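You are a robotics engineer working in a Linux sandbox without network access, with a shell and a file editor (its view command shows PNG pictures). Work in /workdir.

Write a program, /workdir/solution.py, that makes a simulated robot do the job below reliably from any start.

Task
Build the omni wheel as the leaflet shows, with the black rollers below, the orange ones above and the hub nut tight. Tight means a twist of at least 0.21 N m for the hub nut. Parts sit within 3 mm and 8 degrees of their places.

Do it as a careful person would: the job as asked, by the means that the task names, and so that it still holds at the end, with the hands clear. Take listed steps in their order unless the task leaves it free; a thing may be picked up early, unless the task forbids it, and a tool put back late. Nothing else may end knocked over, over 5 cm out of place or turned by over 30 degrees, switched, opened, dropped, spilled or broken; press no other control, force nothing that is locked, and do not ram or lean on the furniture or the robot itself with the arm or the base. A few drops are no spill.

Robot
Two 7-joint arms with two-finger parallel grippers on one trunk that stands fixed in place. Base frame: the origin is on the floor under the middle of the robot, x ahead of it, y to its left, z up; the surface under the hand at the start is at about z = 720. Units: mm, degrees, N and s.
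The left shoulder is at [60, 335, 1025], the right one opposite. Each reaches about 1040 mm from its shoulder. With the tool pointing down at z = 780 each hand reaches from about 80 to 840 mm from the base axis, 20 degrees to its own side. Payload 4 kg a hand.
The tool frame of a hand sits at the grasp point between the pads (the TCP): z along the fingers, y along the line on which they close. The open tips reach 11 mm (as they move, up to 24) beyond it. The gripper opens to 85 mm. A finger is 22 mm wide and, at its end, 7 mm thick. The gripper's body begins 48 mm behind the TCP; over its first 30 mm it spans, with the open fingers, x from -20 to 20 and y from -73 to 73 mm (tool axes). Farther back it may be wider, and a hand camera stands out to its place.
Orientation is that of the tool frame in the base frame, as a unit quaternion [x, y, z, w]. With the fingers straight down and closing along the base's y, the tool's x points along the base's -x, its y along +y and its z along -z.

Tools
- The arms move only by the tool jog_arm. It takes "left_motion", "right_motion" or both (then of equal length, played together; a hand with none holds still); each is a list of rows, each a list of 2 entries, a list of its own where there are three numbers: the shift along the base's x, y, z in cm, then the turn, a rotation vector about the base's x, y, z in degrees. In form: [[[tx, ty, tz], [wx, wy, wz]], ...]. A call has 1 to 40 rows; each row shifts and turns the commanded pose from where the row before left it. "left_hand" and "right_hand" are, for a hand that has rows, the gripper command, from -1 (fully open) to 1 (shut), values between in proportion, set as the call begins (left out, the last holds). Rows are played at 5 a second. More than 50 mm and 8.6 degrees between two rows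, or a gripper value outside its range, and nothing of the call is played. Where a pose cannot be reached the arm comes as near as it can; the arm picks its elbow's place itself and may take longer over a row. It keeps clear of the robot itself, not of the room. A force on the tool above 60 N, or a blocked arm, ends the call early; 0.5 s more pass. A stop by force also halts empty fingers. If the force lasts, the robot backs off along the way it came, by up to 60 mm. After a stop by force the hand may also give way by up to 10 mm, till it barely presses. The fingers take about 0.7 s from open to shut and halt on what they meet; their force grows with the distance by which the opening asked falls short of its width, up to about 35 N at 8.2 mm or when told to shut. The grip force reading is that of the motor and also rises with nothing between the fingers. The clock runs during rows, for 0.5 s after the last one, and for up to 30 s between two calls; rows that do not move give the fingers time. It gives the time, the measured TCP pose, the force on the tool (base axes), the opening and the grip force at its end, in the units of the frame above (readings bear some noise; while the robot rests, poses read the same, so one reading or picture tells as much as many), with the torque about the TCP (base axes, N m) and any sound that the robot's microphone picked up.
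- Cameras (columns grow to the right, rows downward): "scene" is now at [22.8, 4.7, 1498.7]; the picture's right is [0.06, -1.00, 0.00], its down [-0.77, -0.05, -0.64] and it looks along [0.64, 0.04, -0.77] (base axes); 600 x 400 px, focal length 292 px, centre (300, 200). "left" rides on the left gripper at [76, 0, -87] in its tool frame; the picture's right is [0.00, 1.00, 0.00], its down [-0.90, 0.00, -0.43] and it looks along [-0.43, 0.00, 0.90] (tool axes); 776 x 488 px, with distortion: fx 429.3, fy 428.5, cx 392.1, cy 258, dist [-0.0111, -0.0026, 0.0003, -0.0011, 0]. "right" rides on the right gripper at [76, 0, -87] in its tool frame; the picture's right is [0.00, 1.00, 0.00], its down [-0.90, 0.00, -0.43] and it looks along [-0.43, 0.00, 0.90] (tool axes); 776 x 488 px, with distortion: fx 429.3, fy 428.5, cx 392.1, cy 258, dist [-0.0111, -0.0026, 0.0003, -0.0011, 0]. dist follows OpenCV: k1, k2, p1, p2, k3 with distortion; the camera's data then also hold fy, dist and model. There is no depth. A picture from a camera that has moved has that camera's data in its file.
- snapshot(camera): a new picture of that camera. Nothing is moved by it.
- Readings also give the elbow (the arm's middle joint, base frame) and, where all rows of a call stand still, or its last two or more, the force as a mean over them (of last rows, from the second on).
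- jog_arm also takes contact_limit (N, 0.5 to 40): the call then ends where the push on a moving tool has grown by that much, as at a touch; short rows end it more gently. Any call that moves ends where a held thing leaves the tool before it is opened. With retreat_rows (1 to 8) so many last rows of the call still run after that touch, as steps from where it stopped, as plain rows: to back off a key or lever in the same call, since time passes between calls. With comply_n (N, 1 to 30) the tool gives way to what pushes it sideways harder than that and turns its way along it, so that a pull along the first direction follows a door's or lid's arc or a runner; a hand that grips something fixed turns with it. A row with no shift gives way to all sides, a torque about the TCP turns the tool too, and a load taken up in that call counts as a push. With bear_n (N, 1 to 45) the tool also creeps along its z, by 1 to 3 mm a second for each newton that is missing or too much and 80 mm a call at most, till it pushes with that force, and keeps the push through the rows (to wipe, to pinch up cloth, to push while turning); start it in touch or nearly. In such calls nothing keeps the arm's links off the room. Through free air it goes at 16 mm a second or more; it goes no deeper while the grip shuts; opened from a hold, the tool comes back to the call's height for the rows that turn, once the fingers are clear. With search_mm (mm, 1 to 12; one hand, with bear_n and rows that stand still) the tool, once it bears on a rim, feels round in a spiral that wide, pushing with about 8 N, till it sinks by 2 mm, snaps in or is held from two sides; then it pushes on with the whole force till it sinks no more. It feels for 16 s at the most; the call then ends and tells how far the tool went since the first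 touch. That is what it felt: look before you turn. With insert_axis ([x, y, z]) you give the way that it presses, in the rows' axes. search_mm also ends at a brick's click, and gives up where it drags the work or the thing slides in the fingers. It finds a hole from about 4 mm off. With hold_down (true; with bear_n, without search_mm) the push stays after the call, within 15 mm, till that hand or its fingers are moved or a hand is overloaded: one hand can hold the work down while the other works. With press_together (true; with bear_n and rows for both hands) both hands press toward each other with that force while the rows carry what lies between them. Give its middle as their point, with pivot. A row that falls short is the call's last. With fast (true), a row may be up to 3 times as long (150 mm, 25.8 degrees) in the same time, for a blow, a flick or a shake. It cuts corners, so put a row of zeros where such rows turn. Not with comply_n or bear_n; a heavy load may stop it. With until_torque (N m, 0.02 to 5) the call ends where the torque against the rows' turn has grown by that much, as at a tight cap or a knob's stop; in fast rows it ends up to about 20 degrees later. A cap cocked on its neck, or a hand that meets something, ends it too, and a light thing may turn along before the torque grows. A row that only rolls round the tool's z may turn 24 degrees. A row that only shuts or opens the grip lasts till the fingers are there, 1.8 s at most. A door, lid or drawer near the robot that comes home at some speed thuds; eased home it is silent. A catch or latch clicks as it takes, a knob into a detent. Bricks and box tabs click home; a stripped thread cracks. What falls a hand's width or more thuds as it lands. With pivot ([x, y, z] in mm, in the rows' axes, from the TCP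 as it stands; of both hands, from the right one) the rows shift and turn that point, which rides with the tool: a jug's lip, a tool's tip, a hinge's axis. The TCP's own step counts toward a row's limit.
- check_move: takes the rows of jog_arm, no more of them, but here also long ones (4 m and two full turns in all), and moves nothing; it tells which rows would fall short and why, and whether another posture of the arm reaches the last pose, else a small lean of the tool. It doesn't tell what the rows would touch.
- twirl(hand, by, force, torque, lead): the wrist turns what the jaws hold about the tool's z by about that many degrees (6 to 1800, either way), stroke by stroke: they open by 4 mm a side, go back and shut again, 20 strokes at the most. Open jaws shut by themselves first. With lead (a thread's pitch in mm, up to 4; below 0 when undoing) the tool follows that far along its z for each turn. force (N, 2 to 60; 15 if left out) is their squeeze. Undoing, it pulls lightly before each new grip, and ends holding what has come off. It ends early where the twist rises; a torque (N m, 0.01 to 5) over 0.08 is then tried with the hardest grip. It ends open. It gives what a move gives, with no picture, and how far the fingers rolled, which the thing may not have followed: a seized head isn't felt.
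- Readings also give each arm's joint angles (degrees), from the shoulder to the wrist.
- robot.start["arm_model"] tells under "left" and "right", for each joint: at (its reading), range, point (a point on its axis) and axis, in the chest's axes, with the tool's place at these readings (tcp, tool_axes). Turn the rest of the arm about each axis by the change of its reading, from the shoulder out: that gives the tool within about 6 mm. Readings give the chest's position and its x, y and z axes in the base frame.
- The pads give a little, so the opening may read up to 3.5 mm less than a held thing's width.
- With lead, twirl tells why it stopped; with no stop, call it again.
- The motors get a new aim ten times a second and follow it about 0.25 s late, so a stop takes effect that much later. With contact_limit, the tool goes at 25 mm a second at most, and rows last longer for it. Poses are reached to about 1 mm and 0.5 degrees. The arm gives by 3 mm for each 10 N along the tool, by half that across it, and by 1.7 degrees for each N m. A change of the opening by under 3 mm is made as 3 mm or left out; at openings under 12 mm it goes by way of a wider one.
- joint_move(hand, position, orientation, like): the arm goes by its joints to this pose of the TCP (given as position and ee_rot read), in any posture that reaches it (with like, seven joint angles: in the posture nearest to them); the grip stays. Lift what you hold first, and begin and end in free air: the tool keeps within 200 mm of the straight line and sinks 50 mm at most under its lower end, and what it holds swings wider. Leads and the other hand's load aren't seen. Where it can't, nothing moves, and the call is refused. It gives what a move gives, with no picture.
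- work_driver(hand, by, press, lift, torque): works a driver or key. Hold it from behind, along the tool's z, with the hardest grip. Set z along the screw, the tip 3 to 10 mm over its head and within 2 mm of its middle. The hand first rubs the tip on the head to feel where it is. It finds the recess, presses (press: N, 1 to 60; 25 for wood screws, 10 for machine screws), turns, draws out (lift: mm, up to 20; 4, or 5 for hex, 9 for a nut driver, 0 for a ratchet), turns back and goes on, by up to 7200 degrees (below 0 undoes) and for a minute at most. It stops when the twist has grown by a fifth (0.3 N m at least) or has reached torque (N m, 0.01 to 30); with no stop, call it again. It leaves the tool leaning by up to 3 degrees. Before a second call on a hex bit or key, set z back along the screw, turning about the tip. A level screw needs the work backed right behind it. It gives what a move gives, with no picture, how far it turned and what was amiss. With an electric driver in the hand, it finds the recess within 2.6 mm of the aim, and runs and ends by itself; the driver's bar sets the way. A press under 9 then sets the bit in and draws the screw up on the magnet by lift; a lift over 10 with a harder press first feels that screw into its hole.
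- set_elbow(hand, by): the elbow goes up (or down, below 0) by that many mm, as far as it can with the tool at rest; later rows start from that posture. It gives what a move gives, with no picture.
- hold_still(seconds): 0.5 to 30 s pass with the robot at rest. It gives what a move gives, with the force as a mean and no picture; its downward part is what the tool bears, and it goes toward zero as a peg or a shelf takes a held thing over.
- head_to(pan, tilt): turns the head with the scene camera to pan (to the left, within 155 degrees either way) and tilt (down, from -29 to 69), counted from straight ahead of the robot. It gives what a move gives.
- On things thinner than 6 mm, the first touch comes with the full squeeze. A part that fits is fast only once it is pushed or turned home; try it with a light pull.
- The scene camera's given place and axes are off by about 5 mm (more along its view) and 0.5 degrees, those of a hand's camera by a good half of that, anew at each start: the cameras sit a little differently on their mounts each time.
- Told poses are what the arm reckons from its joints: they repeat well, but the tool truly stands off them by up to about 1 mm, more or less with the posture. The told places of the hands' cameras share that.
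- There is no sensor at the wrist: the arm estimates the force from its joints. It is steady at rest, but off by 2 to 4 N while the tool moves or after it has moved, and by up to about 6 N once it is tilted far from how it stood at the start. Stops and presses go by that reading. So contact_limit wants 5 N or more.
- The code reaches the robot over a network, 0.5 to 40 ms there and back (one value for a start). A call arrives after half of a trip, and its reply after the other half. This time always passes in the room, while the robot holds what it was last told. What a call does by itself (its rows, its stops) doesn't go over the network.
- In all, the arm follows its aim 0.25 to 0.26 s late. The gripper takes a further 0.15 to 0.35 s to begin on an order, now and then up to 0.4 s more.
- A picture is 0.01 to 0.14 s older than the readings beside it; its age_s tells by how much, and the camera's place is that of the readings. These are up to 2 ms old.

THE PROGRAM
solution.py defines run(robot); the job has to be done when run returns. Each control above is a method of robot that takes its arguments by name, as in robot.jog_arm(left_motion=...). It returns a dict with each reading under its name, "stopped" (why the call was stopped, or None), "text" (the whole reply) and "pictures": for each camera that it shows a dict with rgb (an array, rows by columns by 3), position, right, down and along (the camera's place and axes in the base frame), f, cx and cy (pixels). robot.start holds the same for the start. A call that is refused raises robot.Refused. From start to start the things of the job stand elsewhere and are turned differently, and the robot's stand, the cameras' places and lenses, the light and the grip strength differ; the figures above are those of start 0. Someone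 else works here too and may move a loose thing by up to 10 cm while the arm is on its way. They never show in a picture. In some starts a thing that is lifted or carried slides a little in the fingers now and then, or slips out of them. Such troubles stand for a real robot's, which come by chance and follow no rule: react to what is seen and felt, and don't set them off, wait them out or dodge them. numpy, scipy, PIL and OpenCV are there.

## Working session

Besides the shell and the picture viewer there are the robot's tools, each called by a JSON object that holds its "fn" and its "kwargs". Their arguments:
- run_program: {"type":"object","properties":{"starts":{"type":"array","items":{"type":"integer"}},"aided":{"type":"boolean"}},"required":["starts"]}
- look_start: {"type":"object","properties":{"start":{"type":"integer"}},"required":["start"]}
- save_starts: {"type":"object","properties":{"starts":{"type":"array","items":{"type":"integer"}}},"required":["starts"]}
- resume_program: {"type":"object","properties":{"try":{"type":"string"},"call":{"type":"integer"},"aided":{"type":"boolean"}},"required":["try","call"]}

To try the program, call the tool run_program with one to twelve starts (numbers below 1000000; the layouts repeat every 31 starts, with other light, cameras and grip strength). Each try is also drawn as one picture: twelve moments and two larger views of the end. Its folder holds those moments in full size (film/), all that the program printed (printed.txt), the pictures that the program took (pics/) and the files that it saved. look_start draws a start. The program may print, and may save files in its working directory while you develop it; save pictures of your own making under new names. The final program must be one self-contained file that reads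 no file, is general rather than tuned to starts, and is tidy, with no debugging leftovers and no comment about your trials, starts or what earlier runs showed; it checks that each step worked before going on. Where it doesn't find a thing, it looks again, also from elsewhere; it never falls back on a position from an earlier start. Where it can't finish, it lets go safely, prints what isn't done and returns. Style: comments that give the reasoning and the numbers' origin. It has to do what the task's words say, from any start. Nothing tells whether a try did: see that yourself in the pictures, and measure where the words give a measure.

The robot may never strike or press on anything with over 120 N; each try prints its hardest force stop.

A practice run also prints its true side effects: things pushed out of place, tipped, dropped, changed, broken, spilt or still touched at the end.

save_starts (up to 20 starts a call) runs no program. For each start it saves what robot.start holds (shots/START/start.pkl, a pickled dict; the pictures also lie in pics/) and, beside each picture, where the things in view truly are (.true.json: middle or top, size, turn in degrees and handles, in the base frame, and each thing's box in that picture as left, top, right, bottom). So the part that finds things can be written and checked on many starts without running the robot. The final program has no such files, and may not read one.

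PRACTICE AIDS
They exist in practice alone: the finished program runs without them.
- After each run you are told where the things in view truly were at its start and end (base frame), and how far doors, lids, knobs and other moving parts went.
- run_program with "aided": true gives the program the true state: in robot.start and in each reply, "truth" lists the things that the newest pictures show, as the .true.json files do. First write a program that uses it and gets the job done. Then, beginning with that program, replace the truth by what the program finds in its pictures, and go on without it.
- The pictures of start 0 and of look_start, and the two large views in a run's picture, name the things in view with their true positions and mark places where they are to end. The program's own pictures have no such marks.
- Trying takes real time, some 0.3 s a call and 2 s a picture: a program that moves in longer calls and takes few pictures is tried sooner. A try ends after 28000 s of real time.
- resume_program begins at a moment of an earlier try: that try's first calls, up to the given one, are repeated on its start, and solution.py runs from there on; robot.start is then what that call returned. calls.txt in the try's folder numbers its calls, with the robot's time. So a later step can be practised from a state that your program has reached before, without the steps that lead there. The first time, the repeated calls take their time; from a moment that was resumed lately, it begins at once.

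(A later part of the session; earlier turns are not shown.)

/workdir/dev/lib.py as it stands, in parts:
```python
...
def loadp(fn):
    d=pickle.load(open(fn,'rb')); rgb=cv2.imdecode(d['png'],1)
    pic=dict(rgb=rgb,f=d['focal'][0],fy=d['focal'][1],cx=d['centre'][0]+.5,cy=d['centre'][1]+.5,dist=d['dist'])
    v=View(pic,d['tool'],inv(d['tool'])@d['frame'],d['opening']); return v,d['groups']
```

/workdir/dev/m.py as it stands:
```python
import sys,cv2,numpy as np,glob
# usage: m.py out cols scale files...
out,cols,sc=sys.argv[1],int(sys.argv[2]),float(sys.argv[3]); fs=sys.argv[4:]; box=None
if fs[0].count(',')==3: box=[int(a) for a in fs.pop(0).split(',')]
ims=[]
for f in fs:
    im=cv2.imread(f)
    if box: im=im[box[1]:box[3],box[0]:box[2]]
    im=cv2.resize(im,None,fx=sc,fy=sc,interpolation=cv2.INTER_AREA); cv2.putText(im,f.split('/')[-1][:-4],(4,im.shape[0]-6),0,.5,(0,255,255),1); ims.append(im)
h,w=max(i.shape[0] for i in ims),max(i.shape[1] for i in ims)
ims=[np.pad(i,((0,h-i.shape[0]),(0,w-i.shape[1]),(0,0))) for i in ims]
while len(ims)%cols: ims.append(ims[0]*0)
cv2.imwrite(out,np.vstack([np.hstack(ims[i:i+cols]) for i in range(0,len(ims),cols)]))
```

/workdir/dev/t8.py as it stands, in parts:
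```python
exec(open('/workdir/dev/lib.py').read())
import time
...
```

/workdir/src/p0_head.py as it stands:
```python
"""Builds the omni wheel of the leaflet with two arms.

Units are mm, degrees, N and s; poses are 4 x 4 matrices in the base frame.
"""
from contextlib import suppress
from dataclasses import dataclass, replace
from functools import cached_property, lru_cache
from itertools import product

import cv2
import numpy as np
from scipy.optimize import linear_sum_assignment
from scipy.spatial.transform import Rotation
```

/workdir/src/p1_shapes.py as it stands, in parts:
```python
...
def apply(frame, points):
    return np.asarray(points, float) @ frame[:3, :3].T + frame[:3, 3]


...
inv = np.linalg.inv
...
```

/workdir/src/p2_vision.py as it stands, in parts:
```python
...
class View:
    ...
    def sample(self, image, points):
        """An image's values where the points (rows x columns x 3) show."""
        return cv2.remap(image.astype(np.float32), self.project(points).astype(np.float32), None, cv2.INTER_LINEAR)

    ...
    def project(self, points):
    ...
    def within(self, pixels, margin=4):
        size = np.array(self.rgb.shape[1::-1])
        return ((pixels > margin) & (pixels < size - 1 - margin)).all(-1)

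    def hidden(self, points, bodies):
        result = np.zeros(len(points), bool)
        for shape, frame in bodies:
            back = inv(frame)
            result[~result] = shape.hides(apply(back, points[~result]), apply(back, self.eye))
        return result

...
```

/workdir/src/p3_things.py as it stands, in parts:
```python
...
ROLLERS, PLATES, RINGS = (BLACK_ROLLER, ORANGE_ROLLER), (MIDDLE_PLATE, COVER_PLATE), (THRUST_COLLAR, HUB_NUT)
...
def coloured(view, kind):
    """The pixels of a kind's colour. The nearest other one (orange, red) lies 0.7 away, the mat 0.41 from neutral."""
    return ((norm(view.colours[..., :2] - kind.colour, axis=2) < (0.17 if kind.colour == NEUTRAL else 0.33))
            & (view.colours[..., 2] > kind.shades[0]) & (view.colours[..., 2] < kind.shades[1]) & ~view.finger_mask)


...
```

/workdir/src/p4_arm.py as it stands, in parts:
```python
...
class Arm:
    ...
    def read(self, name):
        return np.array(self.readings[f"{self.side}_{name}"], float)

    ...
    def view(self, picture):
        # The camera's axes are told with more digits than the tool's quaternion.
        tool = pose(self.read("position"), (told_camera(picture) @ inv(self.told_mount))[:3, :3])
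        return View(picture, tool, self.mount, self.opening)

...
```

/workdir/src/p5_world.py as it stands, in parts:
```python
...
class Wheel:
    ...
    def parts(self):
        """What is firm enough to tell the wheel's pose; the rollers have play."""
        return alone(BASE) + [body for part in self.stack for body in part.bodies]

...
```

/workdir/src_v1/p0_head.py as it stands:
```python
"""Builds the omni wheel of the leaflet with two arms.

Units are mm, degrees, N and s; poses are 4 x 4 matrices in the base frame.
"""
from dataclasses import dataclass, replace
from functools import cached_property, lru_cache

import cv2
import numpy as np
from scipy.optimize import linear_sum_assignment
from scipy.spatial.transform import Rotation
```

{"fn": "run_program", "kwargs": {"starts": [1,4]}}

```text
start 1: the program ran to its end; ended at 732 s after 267 calls; force stops 0; side effects: none; picture: runs/017_start1/film.png
truly, at the start (base frame, mm): black roller middle [515.0, 115.0, 750.0], turned -90.0 degrees; black roller middle [515.0, 175.0, 750.0], turned -90.0 degrees; black roller middle [515.0, 235.0, 750.0], turned -90.0 degrees; black roller middle [587.0, 115.0, 750.0], turned -90.0 degrees; black roller middle [587.0, 175.0, 750.0], turned -90.0 degrees; black roller middle [587.0, 235.0, 750.0], turned -90.0 degrees; orange roller middle [515.0, -135.0, 750.0], turned -90.0 degrees; orange roller middle [515.0, -195.0, 750.0], turned -90.0 degrees; orange roller middle [515.0, -255.0, 750.0], turned -90.0 degrees; orange roller middle [587.0, -135.0, 750.0], turned -90.0 degrees; orange roller middle [587.0, -195.0, 750.0], turned -90.0 degrees; orange roller middle [587.0, -255.0, 750.0], turned -90.0 degrees; middle plate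 middle [697.0, 170.0, 752.0], turned -90.0 degrees; cover plate middle [697.0, -190.0, 748.0], turned -90.0 degrees; thrust collar middle [712.0, 38.0, 744.0], turned -90.0 degrees; hub nut middle [712.0, -58.0, 747.0], turned -90.0 degrees
truly, at the end (base frame, mm): black roller middle [557.0, -29.0, 751.0], turned 30.0 degrees; black roller middle [557.0, 10.0, 751.0], turned -30.0 degrees; black roller middle [592.0, -49.0, 751.0], turned -90.0 degrees; black roller middle [626.0, 11.0, 751.0], turned -150.0 degrees; black roller middle [592.0, 30.0, 751.0], turned -90.0 degrees; black roller middle [587.0, 235.0, 750.0], turned -90.0 degrees; orange roller middle [612.0, -43.0, 776.0], turned -60.0 degrees; orange roller middle [515.0, -195.0, 750.0], turned -90.0 degrees; orange roller middle [515.0, -255.0, 750.0], turned -90.0 degrees; orange roller middle [571.0, 25.0, 776.0], turned -60.0 degrees; orange roller middle [571.0, -43.0, 776.0], turned -120.0 degrees; orange roller middle [587.0, -255.0, 750.0], turned -90.0 degrees; middle plate middle [592.0, -9.0, 767.0], turned -90.0 degrees; cover plate middle [697.0, -190.0, 748.0], turned -90.0 degrees; thrust collar middle [712.0, 38.0, 744.0], turned -90.0 degrees; hub nut middle [712.0, -58.0, 747.0], turned -90.0 degrees
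Trying again: a black roller is not seen in its slot.
Trying again: a black roller is not seen in its slot.
Trying again: a black roller is not seen in its slot.
Trying again: a black roller is not seen in its slot.
Trying again: a orange roller is not seen in its slot.
Trying again: a orange roller is not seen in its slot.
Trying again: a orange roller is not seen in its slot.
Trying again: the right arm does not reach [575. -68. 797.] (too far).
Trying again: the right arm does not reach [577. -66. 968.] (too far).
Trying again: the orange roller is no longer where it was.
Trying again: the orange roller is no longer where it was.
Trying again: the orange roller lies otherwise than it did.
Trying again: the right arm does not reach [571. -54. 789.] (too far).
Trying again: the right arm does not reach [571. -53. 968.] (stopped in row 3 (right hand): the held thing left the tool; the commanded pose is now the measured one).
Trying again: the orange roller is no longer where it was.
Trying again: the orange roller is no longer where it was.
Trying again: the orange roller is no longer where it was.
Trying again: the orange roller is no longer where it was.
Trying again: the orange roller is no longer where it was.
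Trying again: the orange roller is no longer where it was.
Trying again: the orange roller is no longer where it was.
Trying again: the orange roller is no longer where it was.
Not done: 13 of 16 parts are in; next would be a cover plate.

start 4: the program ran to its end; ended at 740 s after 285 calls; force stops 0; side effects: none; picture: runs/017_start4/film.png
truly, at the start (base frame, mm): black roller middle [565.0, 215.0, 750.0], turned -90.0 degrees; black roller middle [565.0, 275.0, 750.0], turned -90.0 degrees; black roller middle [565.0, 335.0, 750.0], turned -90.0 degrees; black roller middle [637.0, 215.0, 750.0], turned -90.0 degrees; black roller middle [637.0, 275.0, 750.0], turned -90.0 degrees; black roller middle [637.0, 335.0, 750.0], turned -90.0 degrees; orange roller middle [565.0, -35.0, 750.0], turned -90.0 degrees; orange roller middle [565.0, -95.0, 750.0], turned -90.0 degrees; orange roller middle [565.0, -155.0, 750.0], turned -90.0 degrees; orange roller middle [637.0, -35.0, 750.0], turned -90.0 degrees; orange roller middle [637.0, -95.0, 750.0], turned -90.0 degrees; orange roller middle [637.0, -155.0, 750.0], turned -90.0 degrees; middle plate middle [747.0, 270.0, 752.0], turned -90.0 degrees; cover plate middle [747.0, -90.0, 748.0], turned -90.0 degrees; thrust collar middle [762.0, 138.0, 744.0], turned -90.0 degrees; hub nut middle [762.0, 42.0, 747.0], turned -90.0 degrees
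truly, at the end (base frame, mm): black roller middle [642.0, 130.0, 751.0], turned -90.0 degrees; black roller middle [676.0, 70.0, 751.0], turned -30.0 degrees; black roller middle [607.0, 111.0, 751.0], turned 150.0 degrees; orange roller middle [565.0, -35.0, 750.0], turned -90.0 degrees; orange roller middle [622.0, 125.0, 776.0], turned -61.0 degrees; orange roller middle [661.0, 56.0, 776.0], turned -61.0 degrees; orange roller middle [602.0, 90.0, 776.0], turned 179.0 degrees; orange roller middle [681.0, 90.0, 776.0], turned 179.0 degrees; orange roller middle [637.0, -155.0, 750.0], turned -90.0 degrees; middle plate middle [641.0, 90.0, 767.0], turned -91.0 degrees; cover plate middle [747.0, -90.0, 748.0], turned -90.0 degrees; thrust collar middle [762.0, 138.0, 744.0], turned -90.0 degrees; hub nut middle [762.0, 42.0, 747.0], turned -90.0 degrees
Trying again: a black roller is not seen in its slot.
Trying again: a black roller is not seen in its slot.
Trying again: a black roller is not seen in its slot.
Trying again: a black roller is not seen in its slot.
Trying again: a black roller is not seen in its slot.
Trying again: the middle plate slipped out of the fingers.
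Trying again: a orange roller is not seen in its slot.
Trying again: a orange roller is not seen in its slot.
Trying again: the orange roller is no longer where it was.
Trying again: the orange roller lies otherwise than it did.
Trying again: the orange roller is no longer where it was.
Trying again: the orange roller lies otherwise than it did.
Trying again: the orange roller lies otherwise than it did.
Trying again: the orange roller lies otherwise than it did.
Trying again: the left arm does not reach [649.  52. 799.] (too far).
Trying again: the left arm does not reach [653.  54. 967.] (too far).
Trying again: the right arm does not reach [649.  49. 799.] (too far).
Trying again: the right arm does not reach [654.  48. 967.] (too far).
Trying again: the orange roller is no longer where it was.
Trying again: the left arm does not reach [649.  52. 798.] (too far).
Trying again: the left arm does not reach [653.  53. 967.] (too far).
Trying again: the orange roller is no longer where it was.
Not done: 13 of 16 parts are in; next would be a cover plate.
```

```bash
cd /workdir; cut -c1-150 runs/017_start1/log.txt | head -120
```

```text
[3] mount [ 0.82 -0.45 -4.66] 0.99
[6] mount [-1.74 -1.42 -3.39] 0.98
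[8] wheel [592.51 -10.76 739.71  -0.46  -0.09   0.03] 0.85
[8] loose 16 mat [ 467.05 -316.76] [787.75 296.47]
[8] pick black roller right 0.3 [587.06 175.93 749.74  -0.     0.     0.42] 90
[10] seen [586.79 175.22 750.54  -0.    -0.02   1.04] 0.72
[13] gripped 18.8 [ 0.26 -0.28  0.12  0.16  0.22  0.02]
[13] carry [1.33 0.41 0.32]
[15] held [ 0.1   0.02  0.51 -0.   -2.11  0.49] 0.72
[15] wheel [592.01  -9.52 740.51   0.14   0.27   0.01] 0.79
[19] lowered 0.59 [0.2  0.21 0.89] [-0.7 -3.5  3. ]
[23] wheel [591.64  -9.47 740.47   0.05   0.27   0.21] 0.78
[23]    slot 30 [-0.82  0.3   0.03 -0.02 -2.06 -2.94] 0.52
[23]    slot 90 [ 0.03  0.12  0.03  0.    0.13 -0.17] 0.72
[23]    slot 150 [-0.57  0.37  0.03  0.    1.05 -0.62] 0.63
[23]    slot 210 [ 1.19  0.09  0.01  0.    0.69 -0.43] 0.47
[23]    slot 270 [ 0.99 -0.36  0.03  0.    0.92 -1.08] 0.54
[23]    slot 330 [0.22 0.21 0.05 0.   0.45 0.4 ] 0.5
[23] TROUBLE a black roller is not seen in its slot
[27] wheel [591.76  -9.24 741.08   0.18   0.12   0.19] 0.82
[27] wheel [593.09  -9.72 740.56   0.11  -0.3    0.1 ] 0.77
[27]    slot 30 [-0.18 -0.45 -2.56 -0.   -1.62  0.23] 0.45
[27]    slot 90 [-0.18  0.51  0.41 -0.   -0.1   0.3 ] 0.8
[27]    slot 150 [ 0.75  0.6   0.55  0.    1.71 -1.23] 0.56
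[27]    slot 210 [ 0.18  0.5  -1.98 -0.    0.95  0.76] 0.46
[27]    slot 270 [-0.04  0.82 -2.28 -0.    0.1   0.64] 0.47
[27]    slot 330 [-0.66 -0.01  0.32  0.   -1.96 -0.81] 0.57
[27] pick black roller right 0.05 [516.04 115.19 750.01  -0.     0.    -0.05] 210
[29] seen [514.86 115.33 750.55  -0.    -0.02   0.39] 0.67
[32] gripped 18.0 [-0.12  0.69  0.    0.28 -0.13 -0.12]
[32] carry [1.27 0.45 0.27]
[34] held [ 0.53 -0.28  0.53  0.01 -2.16 -0.22] 0.81
[34] wheel [592.63 -10.21 740.35  -0.26  -0.03   0.03] 0.78
[36] lowered -1.0 [ 0.01 -0.11 -2.  ] [-3.6 -2.4 -0.9]
[40] wheel [592.95 -10.43 740.59  -0.12  -0.2    0.12] 0.78
[40]    slot 30 [ 1.28  0.27  0.02 -0.01  1.12  0.09] 0.4
[40]    slot 90 [ 0.17 -0.03  0.09  0.    2.11 -1.48] 0.65
[40]    slot 150 [-0.41 -0.94  0.04 -0.01 -2.2  -0.55] 0.48
[40]    slot 210 [ 0.41  0.67  0.07 -0.   -0.33 -0.29] 0.72
[40]    slot 270 [-0.61  1.58  0.01 -0.   -1.29 -0.33] 0.56
[40]    slot 330 [ 0.65  0.38 -0.    0.    1.05 -0.61] 0.6
[40] pick black roller right 1.33 [516.13 175.72 749.69  -0.    -0.    -1.22] 150
[42] seen [514.97 175.6  750.55   0.    -0.02   1.73] 0.75
[45] gripped 18.8 [ 0.72 -0.65  0.2  -0.12 -0.14 -0.1 ]
[45] carry [2.79 2.91 2.86]
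[47] held [ 0.36  0.09 -0.16 -0.   -1.27  0.14] 0.69
[47] wheel [592.02 -10.28 740.41  -0.16   0.17   0.03] 0.77
[52] lowered 0.66 [ 0.05  0.49 -0.34] [-1.9 -3.5  2.2]
[56] wheel [591.83 -10.2  740.43  -0.17   0.07   0.23] 0.8
[56]    slot 30 [ 0.54  0.32  0.01 -0.   -0.97 -0.28] 0.54
[56]    slot 90 [-0.03 -0.02  0.04 -0.    0.06  0.03] 0.61
[56]    slot 150 [ 0.07  0.46  0.06 -0.   -0.16 -0.17] 0.77
[56]    slot 210 [ 0.16  0.13  0.03 -0.    0.78 -0.45] 0.75
[56]    slot 270 [ 0.98  0.22  0.02  0.    0.89 -0.59] 0.62
[56]    slot 330 [ 0.96  1.01  0.01 -0.    1.8   0.36] 0.55
[56] TROUBLE a black roller is not seen in its slot
[60] wheel [591.79  -9.23 740.83   0.25   0.13   0.13] 0.83
[60] wheel [593.33  -9.83 740.6    0.03  -0.23   0.08] 0.74
[60]    slot 30 [-0.12 -0.27 -2.32 -0.   -1.26  0.15] 0.46
[60]    slot 90 [-0.17  0.57  0.4  -0.   -0.53  0.42] 0.77
[60]    slot 150 [ 0.12  0.29  0.26 -0.    3.12 -1.89] 0.86
[60]    slot 210 [ 0.51  0.35  0.16  0.01 -1.65  2.21] 0.74
[60]    slot 270 [-0.11  0.8  -2.72  0.    0.45  0.42] 0.47
[60]    slot 330 [-0.65  0.01  0.27  0.   -2.12 -0.75] 0.55
[60] pick black roller right 1.48 [515.9  236.04 749.37  -0.    -0.01   1.39] 270
[62] seen [514.89 235.42 750.8    0.     0.01  -0.8 ] 0.74
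[65] gripped 18.4 [-0.3  -0.51  1.13  0.27  0.   -0.12]
[65] carry [1.94 1.04 1.05]
[67] held [ 0.68 -0.09 -0.18  0.   -0.76 -0.45] 0.65
[67] wheel [591.76  -9.56 740.5   -0.17   0.26   0.18] 0.75
[74] lowered 1.07 [ 0.27 -0.43  1.37] [-2.  -2.5  4. ]
[78] wheel [591.63  -9.99 740.66  -0.04   0.1    0.11] 0.76
[78]    slot 30 [-0.78 -0.02  0.04  0.   -1.73 -1.19] 0.53
[78]    slot 90 [-0.02  0.48  0.04  0.   -0.18 -0.19] 0.67
[78]    slot 150 [-0.24  0.24  0.03 -0.   -0.81  0.62] 0.81
[78]    slot 210 [ 0.36  0.2   0.03  0.    0.04 -0.11] 0.71
[78]    slot 270 [ 0.06  0.59  0.03 -0.    0.21  1.99] 0.66
[78]    slot 330 [ 0.52 -0.03  0.04  0.    1.3  -0.27] 0.53
[78] TROUBLE a black roller is not seen in its slot
[82] wheel [591.75  -9.56 740.96   0.22   0.15   0.14] 0.84
[82] wheel [593.18  -9.75 740.6    0.08  -0.26   0.11] 0.71
[82]    slot 30 [-0.24 -0.38 -2.17  0.   -1.48  0.8 ] 0.48
[82]    slot 90 [-0.14  0.57  0.31 -0.   -0.66  0.29] 0.8
[82]    slot 150 [ 0.14  0.3   0.26 -0.    3.13 -1.8 ] 0.89
[82]    slot 210 [ 0.27  0.36 -0.11  0.   -1.25  2.1 ] 0.74
[82]    slot 270 [ 0.16  0.65 -0.34  0.    1.39 -1.66] 0.76
[82]    slot 330 [-0.69 -0.08  0.74 -0.   -2.47 -1.11] 0.57
[82] pick black roller left 0.99 [588.26 115.31 750.1   -0.     0.    -1.02] 30
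[85] seen [586.76 114.77 750.45  -0.    -0.01  -0.06] 0.82
[88] gripped 18.4 [ 0.22  0.27 -0.14  0.14 -0.02 -0.02]
[88] carry [1.74 0.86 0.94]
[90] held [ 0.27  0.14 -0.37  0.   -1.21 -0.07] 0.75
[90] wheel [591.73  -9.7  739.95   0.27   0.04   0.09] 0.77
[96] lowered -0.34 [ 0.04  0.03 -1.34] [0.5 0.4 2. ]
[100] wheel [591.96  -9.12 739.59   0.21   0.1    0.27] 0.79
[100]    slot 30 [ 0.43  0.15  0.05 -0.   -0.1  -0.33] 0.69
[100]    slot 90 [-0.32  0.12  0.06  0.    1.08 -0.74] 0.88
[100]    slot 150 [ 0.12  0.18  0.04  0.   -0.28  0.1 ] 0.76
[100]    slot 210 [ 0.35  0.69  0.04 -0.    0.1   0.11] 0.61
[100]    slot 270 [ 0.34 -0.14  0.13 -0.   -1.55 -0.63] 0.7
[100]    slot 330 [-0.84  0.72  0.01  0.   -1.8  -0.06] 0.49
[100] TROUBLE a black roller is not seen in its slot
[105] wheel [592.29  -9.19 739.81   0.16  -0.01   0.27] 0.82
[105] wheel [593.48 -10.23 740.5   -0.24  -0.29   0.25] 0.79
[105]    slot 30 [ 0.14  0.27 -0.02  0.   -0.93  0.2 ] 0.84
[105]    slot 90 [-0.06  0.17  0.05  0.    3.95 -2.21] 0.77
[105]    slot 150 [-0.38  0.27 -1.12 -0.    1.68  0.02] 0.78
[105]    slot 210 [ 0.27 -0.07 -0.    0.    1.73  0.63] 0.76
[105]    slot 270 [ 0.08  0.14 -0.45  0.   -1.15  0.46] 0.69
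[105]    slot 330 [ 0.37  0.16  1.18 -0.02 -1.85 -2.17] 0.54
[105] pick middle plate left 0.14 [698.68 170.01 740.87   0.13  -0.01   0.03] None
[108] seen [697.59 170.09 739.7    0.06  -0.1    0.1 ] 0.83
[111] gripped 28.1 [ 0.28  0.45 -0.6  -0.06 -0.18  0.22]
[111] carry [1.07 0.07 0.07]
[113] held [-0.21 -0.17  0.24  0.01 -0.01 -0.12] 0.79
[113] wheel [592.51  -9.74 739.73   0.19  -0.13   0.26] 0.84
[116] held [-0.   -0.    0.01 -0.02 -0.01  0.  ] 0.79
[116] wheel [592.44  -9.82 740.     0.11  -0.05   0.31] 0.81
[120] entered -0.24 [ 0.05  0.58 -5.24] [-0.1  0.8  0.1]
[121] lowered 0.46 [-0.9  2.1  2.2]
```

```bash
cd /workdir && python3 dev/m.py pics/m.png 2 0.8 400,100,1150,700 runs/017_start1/v023_slots.jpg runs/017_start1/v078_slots.jpg $(ls runs/017_start4/v*slots.jpg | sed -n '2p;7p'); ls runs/017_start1/*.jpg runs/017_start4/*.jpg | xargs -n1 basename | tr '\n' ' '; grep -n "slot\|pick\|TROUB\|located" runs/017_start1/log.txt | sed -n '75,150p' | cut -c1-130
```

```text
v006_notice1.jpg v006_notice2.jpg v010_pick.jpg v015_hover.jpg v023_slots.jpg v027_notice6.jpg v027_notice7.jpg v029_pick.jpg v034_hover.jpg v040_slots.jpg v042_pick.jpg v047_hover.jpg v056_slots.jpg v060_notice14.jpg v060_notice15.jpg v062_pick.jpg v067_hover.jpg v078_slots.jpg v082_notice19.jpg v082_notice20.jpg v085_pick.jpg v090_hover.jpg v100_slots.jpg v105_notice24.jpg v105_notice25.jpg v108_pick.jpg v113_hover.jpg v116_hover.jpg v125_shaft.jpg v127_pick.jpg v132_hover.jpg v141_slots.jpg v145_notice33.jpg v145_notice34.jpg v147_pick.jpg v152_hover.jpg v158_slots.jpg v162_notice38.jpg v162_notice39.jpg v164_pick.jpg v169_hover.jpg v177_slots.jpg v181_notice43.jpg v181_notice44.jpg v190_notice45.jpg v190_notice46.jpg v193_pick.jpg v198_notice48.jpg v198_notice49.jpg v200_pick.jpg v204_notice51.jpg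 v204_notice52.jpg v206_pick.jpg v208_pick.jpg v216_notice55.jpg v216_notice56.jpg v219_pick.jpg v223_notice58.jpg v223_notice59.jpg v226_pick.jpg v230_notice61.jpg v230_notice62.jpg v232_pick.jpg v237_notice64.jpg v237_notice65.jpg v239_pick.jpg v243_notice67.jpg v243_notice68.jpg v246_pick.jpg v250_notice70.jpg v250_notice71.jpg v253_pick.jpg v257_notice73.jpg v257_notice74.jpg v260_pick.jpg v264_notice76.jpg v264_notice77.jpg v266_pick.jpg v006_notice1.jpg v006_notice2.jpg v010_pick.jpg v015_hover.jpg v021_slots.jpg v026_notice6.jpg v026_notice7.jpg v028_pick.jpg v033_hover.jpg v041_slots.jpg v045_notice11.jpg v045_notice12.jpg v048_pick.jpg v053_hover.jpg v062_slots.jpg v067_notice16.jpg v067_notice17.jpg v069_pick.jpg v074_hover.jpg v090_slots.jpg v094_notice21.jpg v094_notice22.jpg v097_pick.jpg v102_hover.jpg v112_slots.jpg v117_notice26.jpg v117_notice27.jpg v119_pick.jpg v124_hover.jpg v132_slots.jpg v134_pick.jpg v140_notice32.jpg v142_pick.jpg v147_hover.jpg v150_hover.jpg v158_shaft.jpg v160_pick.jpg v165_hover.jpg v174_slots.jpg v178_notice40.jpg v178_notice41.jpg v180_pick.jpg v185_hover.jpg v194_slots.jpg v196_pick.jpg v201_hover.jpg v209_slots.jpg v211_pick.jpg v216_hover.jpg v222_slots.jpg v226_notice51.jpg v226_notice52.jpg v228_pick.jpg v232_notice54.jpg v232_notice55.jpg v235_pick.jpg v238_pick.jpg v242_notice58.jpg v242_notice59.jpg v245_pick.jpg v247_pick.jpg v249_pick.jpg v258_notice63.jpg v258_notice64.jpg v268_notice65.jpg v268_notice66.jpg v270_pick.jpg v274_notice68.jpg v274_notice69.jpg v282_notice70.jpg v282_notice71.jpg v284_pick.jpg 142:[145]    slot 120 [-0.34  0.01 -1.81 -0.   -1.84 -2.68] 0.47
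143:[145]    slot 180 [-0.63  0.05 -0.09  0.    1.04  0.33] 0.6
144:[145]    slot 240 [ 0.24  0.32  0.59  0.01 -2.47  3.44] 0.52
145:[145]    slot 300 [ 0.07  0.12  0.4   0.   -0.07 -0.02] 0.91
146:[145] pick orange roller left 0.09 [ 588.11 -135.44  749.6     0.     -0.     -0.47] 120
154:[158]    slot 0 [ 0.77  0.11  0.06 -0.    1.37  0.31] 0.52
155:[158]    slot 60 [-0.47 -0.56  0.05 -0.   -1.   -2.93] 0.62
156:[158]    slot 120 [ 0.57  0.62  0.1   0.   -0.28  0.61] 0.75
157:[158]    slot 180 [-0.6   0.16  0.    0.   -0.77  0.67] 0.46
158:[158]    slot 240 [ 0.62  0.41  0.01  0.    1.02 -0.73] 0.53
159:[158]    slot 300 [-0.1   0.2   0.03  0.    0.31  0.12] 0.72
160:[158] TROUBLE a orange roller is not seen in its slot
163:[162]    slot 0 [ 0.15 -0.72 -0.6  -0.   -2.24 -0.34] 0.56
164:[162]    slot 60 [ 0.14  0.04 -0.07  0.   -0.14 -0.16] 0.55
165:[162]    slot 120 [ 0.37  0.25  0.46 -0.    0.06  1.24] 0.81
166:[162]    slot 180 [-0.63  0.1  -0.07  0.    1.39  0.48] 0.59
167:[162]    slot 240 [ 0.22  0.38  0.37  0.01 -2.35  3.49] 0.48
168:[162]    slot 300 [0.06 0.08 0.54 0.   0.11 0.24] 0.86
169:[162] pick orange roller left 1.16 [ 588.32 -194.98  749.95    0.     -0.     -0.1 ] 240
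177:[177]    slot 0 [ 0.86  1.01  0.03 -0.    0.79 -0.03] 0.48
178:[177]    slot 60 [ 0.11 -0.37  0.02  0.    0.61  0.53] 0.52
179:[177]    slot 120 [0.61 0.04 0.08 0.   0.13 1.38] 0.63
180:[177]    slot 180 [-0.64 -0.    0.02  0.   -0.55  0.45] 0.69
181:[177]    slot 240 [-0.36  0.37  0.08  0.   -0.34 -0.26] 0.92
182:[177]    slot 300 [-0.07  0.04  0.03  0.    0.52  0.06] 0.76
183:[177] TROUBLE a orange roller is not seen in its slot
186:[181]    slot 0 [ 0.2   0.46 -0.16  0.   -2.27  1.79] 0.56
187:[181]    slot 60 [ 0.53  0.02 -0.02  0.    1.17 -0.01] 0.53
188:[181]    slot 120 [ 0.32  0.25  0.48  0.    0.92 -1.74] 0.79
189:[181]    slot 180 [-0.45  0.07 -0.18  0.    2.57  0.81] 0.54
190:[181]    slot 240 [-0.39  0.25  0.31  0.   -1.05  0.35] 0.81
191:[181]    slot 300 [ 0.07  0.1   0.48  0.   -0.12 -0.01] 0.9
192:[181] pick orange roller right 10.49 [575.89 -56.89 749.3    0.    -0.    83.43] None
193:[183] TROUBLE the right arm does not reach [575. -68. 797.] (too far)
194:[184] TROUBLE the right arm does not reach [577. -66. 968.] (too far)
197:[190] pick orange roller left 11.7 [574.1   38.93 749.3   -0.     0.    93.21] None
199:[193] TROUBLE the orange roller is no longer where it was
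202:[198] pick orange roller right 11.11 [610.27 -57.34 749.3    0.    -0.    95.24] None
204:[200] TROUBLE the orange roller is no longer where it was
207:[204] pick orange roller right 9.81 [570.   -55.53 749.29   0.    -0.    72.35] None
209:[206] TROUBLE the orange roller lies otherwise than it did
210:[206] pick orange roller right 10.58 [572.4  -50.57 749.32   0.    -0.   152.74] None
212:[209] TROUBLE the right arm does not reach [571. -54. 789.] (too far)
213:[210] TROUBLE the right arm does not reach [571. -53. 968.] (stopped in row 3 (right hand): the held thing left the tool; the 
216:[216] pick orange roller left 10.78 [574.31  39.59 749.31  -0.     0.    94.21] None
218:[219] TROUBLE the orange roller is no longer where it was
221:[223] pick orange roller right 12.66 [578.36 -56.67 749.31   0.    -0.    70.39] None
223:[226] TROUBLE the orange roller is no longer where it was
226:[230] pick orange roller right 13.88 [564.81  40.16 749.29  -0.     0.    63.38] None
228:[232] TROUBLE the orange roller is no longer where it was
231:[237] pick orange roller left 8.37 [560.77  32.16 749.29  -0.     0.   130.76] None
233:[239] TROUBLE the orange roller is no longer where it was
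236:[243] pick orange roller right 11.59 [610.84 -56.69 749.29   0.    -0.    95.82] None
238:[246] TROUBLE the orange roller is no longer where it was
241:[250] pick orange roller left 11.29 [574.49  40.42 749.3   -0.     0.   103.53] None
243:[253] TROUBLE the orange roller is no longer where it was
246:[257] pick orange roller right 12.79 [577.74 -58.36 749.3    0.    -0.01  72.23] None
248:[260] TROUBLE the orange roller is no longer where it was
251:[264] pick orange roller right 14.34 [626.56 -48.71 749.3    0.    -0.   143.37] None
253:[266] TROUBLE the orange roller is no longer where it was
```

View /workdir/pics/m.png

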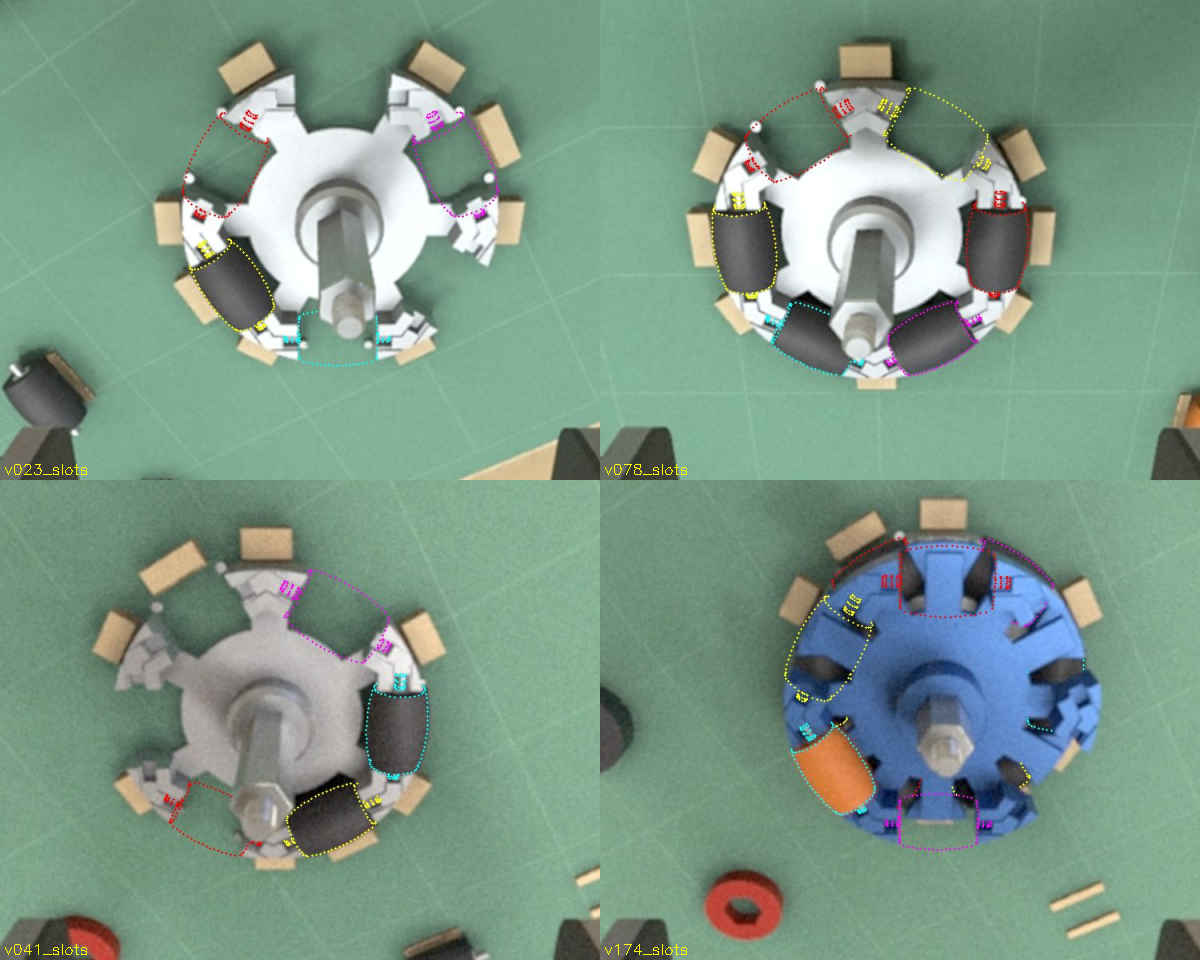

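```bash
cd /workdir && sed -n '182,186p;206,212p' runs/017_start1/trace.txt | cut -c1-260; cat > dev/t9.py <<'E'
exec(open('/workdir/dev/lib.py').read())
def fill(view,kind,frame,screens):
    p=apply(frame,kind.skin); p=p[view.within(view.project(p))&~view.hidden(p,view.fingers+screens)]
    return (view.sample(coloured(view,kind),p[None]).mean() if len(p) else 0),len(p)
for run in ('017_start1','017_start4'):
  log=open(f'/workdir/runs/{run}/log.txt').read().splitlines()
  for f in sorted(glob.glob(f'/workdir/runs/{run}/v*.pkl')):
    n=int(f.split('/')[-1][1:4]); v,g=loadp(f)
    picks=[l for l in log if ' pick ' in l and int(l[1:l.index(']')])<n]
    if not picks: continue
    kind=[k for k in (*ROLLERS,*PLATES,*RINGS) if k.name in picks[-1]][0]
    back=inv(kind.parts[0][1])
    if 'slots' in f:
        print(f[-14:],kind.name[:3],[f'{fill(v,kind,x[0]@back,[])[0]:.2f}' for x in g])
    elif 'pick' in f or 'hover' in f or 'shaft' in f:
        print(f[-14:],kind.name[:3],'%.2f %d'%fill(v,kind,g[0][0]@back,[]),end=' | ')
E
python3 dev/t9.py
```

```text
182 l jog_arm 21 {} t 427.9 [329.9 498.6 939.8] F [-0.6 -0.3  0.7] M [ 0.05 -0.24  0.19] o 85.2 ff 0.1 J [-84  21 -66 117  23  57  96] model [ 388   15   54 -104] E [  66  478 1419]   
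183 r jog_arm 21 {'right_hand': 0.3294117647058824} t 433.2 [576.6 -66.3 802.6] F [-5.  -3.8 12.3] M [ 0.25 -0.46 -0.46] o 28.3 ff 1.0 J [-26  68 -52  97  -8  22  94] model [490  64  39 137] E [ 404 -510 1187]   
184 r jog_arm 12 {} t 436.1 [575.3 -66.9 961. ] F [-3.3 -3.8 -0.1] M [ 0.3  -0.26 -0.18] o 28.1 ff 0.0 J [-29  50 -57  93 -12  38  83] model [508  48  48 110] E [ 337 -491 1298]   
185 r jog_arm 4 {} t 437.4 [576.  -67.  967.5] F [-3.3 -4.3 -0.5] M [ 0.49 -0.24 -0.16] o 28.1 ff 0.0 J [-29  50 -57  92 -12  38  82] model [510  48  49 109] E [ 335 -489 1301]   
186 r joint_move  {'hand': 'right', 'position': [435.8, -147.5, 1074.5], 'orientation': [0.0, 1.0, 0.0, 0.001], 'like': [-1.5, 18.6, -38.4, 83.1, 11.6, 82.2, 143.0]} t 441.1 [ 436.2 -147.7 1074.3] F [-1.  -0.8 -1. ] M [ 0.15 -0.08  0.06] o 28.1 ff 0.0 J [ -2  
206 r snapshot  {'camera': 'right'} t None [569.8 -57.2 803. ] F [-2.8 -4.4  5.3] M [ 0.44 -0.44 -0.05] o 28.3 ff 0.1 J [  5  46 -20  96 -13  25  67] model [496  12  25  65] E [ 362 -310 1317]   
207 r jog_arm 9 {'right_hand': -0.0658823529411765} t 515.8 [570.9 -53.1 800.1] F [-5.8 -5.1  8.9] M [ 0.24 -0.47 -0.05] o 46.0 ff 1.4 J [  8  45 -18  99 -15  19  58] model [483   7  19  50] E [ 355 -294 1323]   
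208 r snapshot  {'camera': 'right'} t None [570.9 -53.1 800.1] F [-5.8 -5.1  8.9] M [ 0.24 -0.47 -0.05] o 46.0 ff 1.4 J [  8  45 -18  99 -15  19  58] model [483   7  19  50] E [ 355 -294 1323]   
209 r jog_arm 4 {} t 518.1 [571.4 -53.2 798.7] F [-8.4 -8.4 24.8] M [0.49 0.02 0.23] o 49.9 ff 12.4 J [  7  46 -19  98 -15  20  59] model [486   9  20  54] E [ 358 -299 1320]   
210 r jog_arm 12 {} t 519.0 [569.6 -53.8 827. ] F [-2.4 -2.6 -0.7] M [ 0.33 -0.23 -0.09] o 44.4 ff 0.0 J [  8  42 -18  98 -14  24  57] model [490   6  24  49] E [ 340 -297 1337] stopped in row 3 (right hand): the held thing left the tool; the commanded pose is
211 r jog_arm 11 {} t 521.7 [569.  -53.2 968.4] F [-1.8 -2.3 -0.4] M [ 0.31 -0.13  0.06] o 46.0 ff 0.1 J [  9  30 -16  88 -13  45  50] model [532   4  44  42] E [ 266 -304 1391]   
212 r joint_move  {'hand': 'right', 'position': [435.8, -147.5, 1074.5], 'orientation': [0.0, 1.0, 0.0, 0.001], 'like': [-1.5, 18.6, -38.4, 83.1, 11.6, 82.2, 143.0]} t 527.0 [ 435.6 -147.2 1074.6] F [-1.5 -0.9 -0.8] M [ 0.18 -0.19  0.01] o 46.0 ff 0.1 J [ -2  
/v010_pick.pkl bla 0.99 150 | v015_hover.pkl bla 0.95 150 | v023_slots.pkl bla ['0.03', '0.97', '0.00', '0.00']
/v029_pick.pkl bla 0.98 150 | v034_hover.pkl bla 0.92 150 | v040_slots.pkl bla ['0.96', '0.97', '0.02', '0.00']
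/v042_pick.pkl bla 0.97 150 | v047_hover.pkl bla 0.92 150 | v056_slots.pkl bla ['0.01', '0.98', '0.94', '0.67', '0.00', '0.00']
/v062_pick.pkl bla 0.99 150 | v067_hover.pkl bla 0.91 150 | v078_slots.pkl bla ['0.02', '0.96', '0.83', '0.95', '0.97', '0.04']
/v085_pick.pkl bla 0.99 150 | v090_hover.pkl bla 0.97 150 | v100_slots.pkl bla ['0.99', '0.71', '0.97', '0.97', '0.99']
/v108_pick.pkl mid 0.89 146 | v113_hover.pkl mid 0.85 120 | v116_hover.pkl mid 0.84 120 | v125_shaft.pkl mid 0.85 150 | /v127_pick.pkl ora 0.98 150 | v132_hover.pkl ora 0.61 150 | v141_slots.pkl ora ['0.00', '0.00', '0.00', '0.00', '0.24', '0.00', '0.00', '0.00', '0.00', '0.00', '0.94']
/v147_pick.pkl ora 0.98 150 | v152_hover.pkl ora 0.75 150 | v158_slots.pkl ora ['0.00', '0.00', '0.50', '0.00', '0.35', '0.00', '0.00', '0.00', '0.95', '0.00', '0.94']
/v164_pick.pkl ora 0.98 150 | v169_hover.pkl ora 0.68 150 | v177_slots.pkl ora ['0.00', '0.00', '0.56', '0.01', '0.20', '0.00', '0.00', '0.96', '0.00', '0.98', '0.95']
/v193_pick.pkl ora 0.22 150 | /v200_pick.pkl ora 0.36 150 | /v206_pick.pkl ora 0.99 150 | /v208_pick.pkl ora 0.99 150 | /v219_pick.pkl ora 0.30 150 | /v226_pick.pkl ora 0.29 150 | /v232_pick.pkl ora 0.59 150 | /v239_pick.pkl ora 0.60 150 | /v246_pick.pkl ora 0.33 150 | /v253_pick.pkl ora 0.12 150 | /v260_pick.pkl ora 0.65 150 | /v266_pick.pkl ora 0.07 150 | /v010_pick.pkl bla 0.98 150 | v015_hover.pkl bla 0.97 150 | v021_slots.pkl bla ['0.17', '0.01']
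/v028_pick.pkl bla 0.96 150 | v033_hover.pkl bla 0.95 150 | v041_slots.pkl bla ['0.03', '0.96', '0.97', '0.02']
/v048_pick.pkl bla 0.99 150 | v053_hover.pkl bla 0.94 150 | v062_slots.pkl bla ['0.97', '0.97', '0.98']
/v069_pick.pkl bla 0.96 150 | v074_hover.pkl bla 0.89 150 | v090_slots.pkl bla ['0.99', '0.97', '0.95', '0.03', '0.98']
/v097_pick.pkl bla 0.99 150 | v102_hover.pkl bla 0.95 150 | v112_slots.pkl bla ['0.87', '0.97', '0.97', '0.98', '0.98']
/v119_pick.pkl bla 0.98 150 | v124_hover.pkl bla 0.88 150 | v132_slots.pkl bla ['0.97', '0.98', '0.97', '0.95', '0.96', '0.97']
/v134_pick.pkl mid 0.90 135 | /v142_pick.pkl mid 0.90 135 | v147_hover.pkl mid 0.92 117 | v150_hover.pkl mid 0.87 118 | v158_shaft.pkl mid 0.85 150 | /v160_pick.pkl ora 0.98 150 | v165_hover.pkl ora 0.75 149 | v174_slots.pkl ora ['0.23', '0.00', '0.00', '0.00', '0.00', '0.00', '0.96', '0.00', '0.00', '0.00']
/v180_pick.pkl ora 0.98 150 | v185_hover.pkl ora 0.75 150 | v194_slots.pkl ora ['0.01', '0.00', '0.49', '0.00', '0.00', '0.69', '0.95', '0.94', '0.00']
/v196_pick.pkl ora 0.98 150 | v201_hover.pkl ora 0.81 150 | v209_slots.pkl ora ['0.38', '0.03', '0.50', '0.00', '0.00', '0.00', '0.96', '0.94', '0.93', '0.00']
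/v211_pick.pkl ora 0.98 150 | v216_hover.pkl ora 0.59 150 | v222_slots.pkl ora ['0.00', '0.00', '0.55', '0.14', '0.22', '0.66', '0.94', '0.00', '0.94', '0.95', '0.00', '0.93']
/v228_pick.pkl ora 0.26 150 | /v235_pick.pkl ora 0.87 150 | /v238_pick.pkl ora 0.01 150 | /v245_pick.pkl ora 0.86 150 | /v247_pick.pkl ora 0.49 150 | /v249_pick.pkl ora 0.44 149 | /v270_pick.pkl ora 0.23 150 | /v284_pick.pkl ora 0.00 149 | 
```

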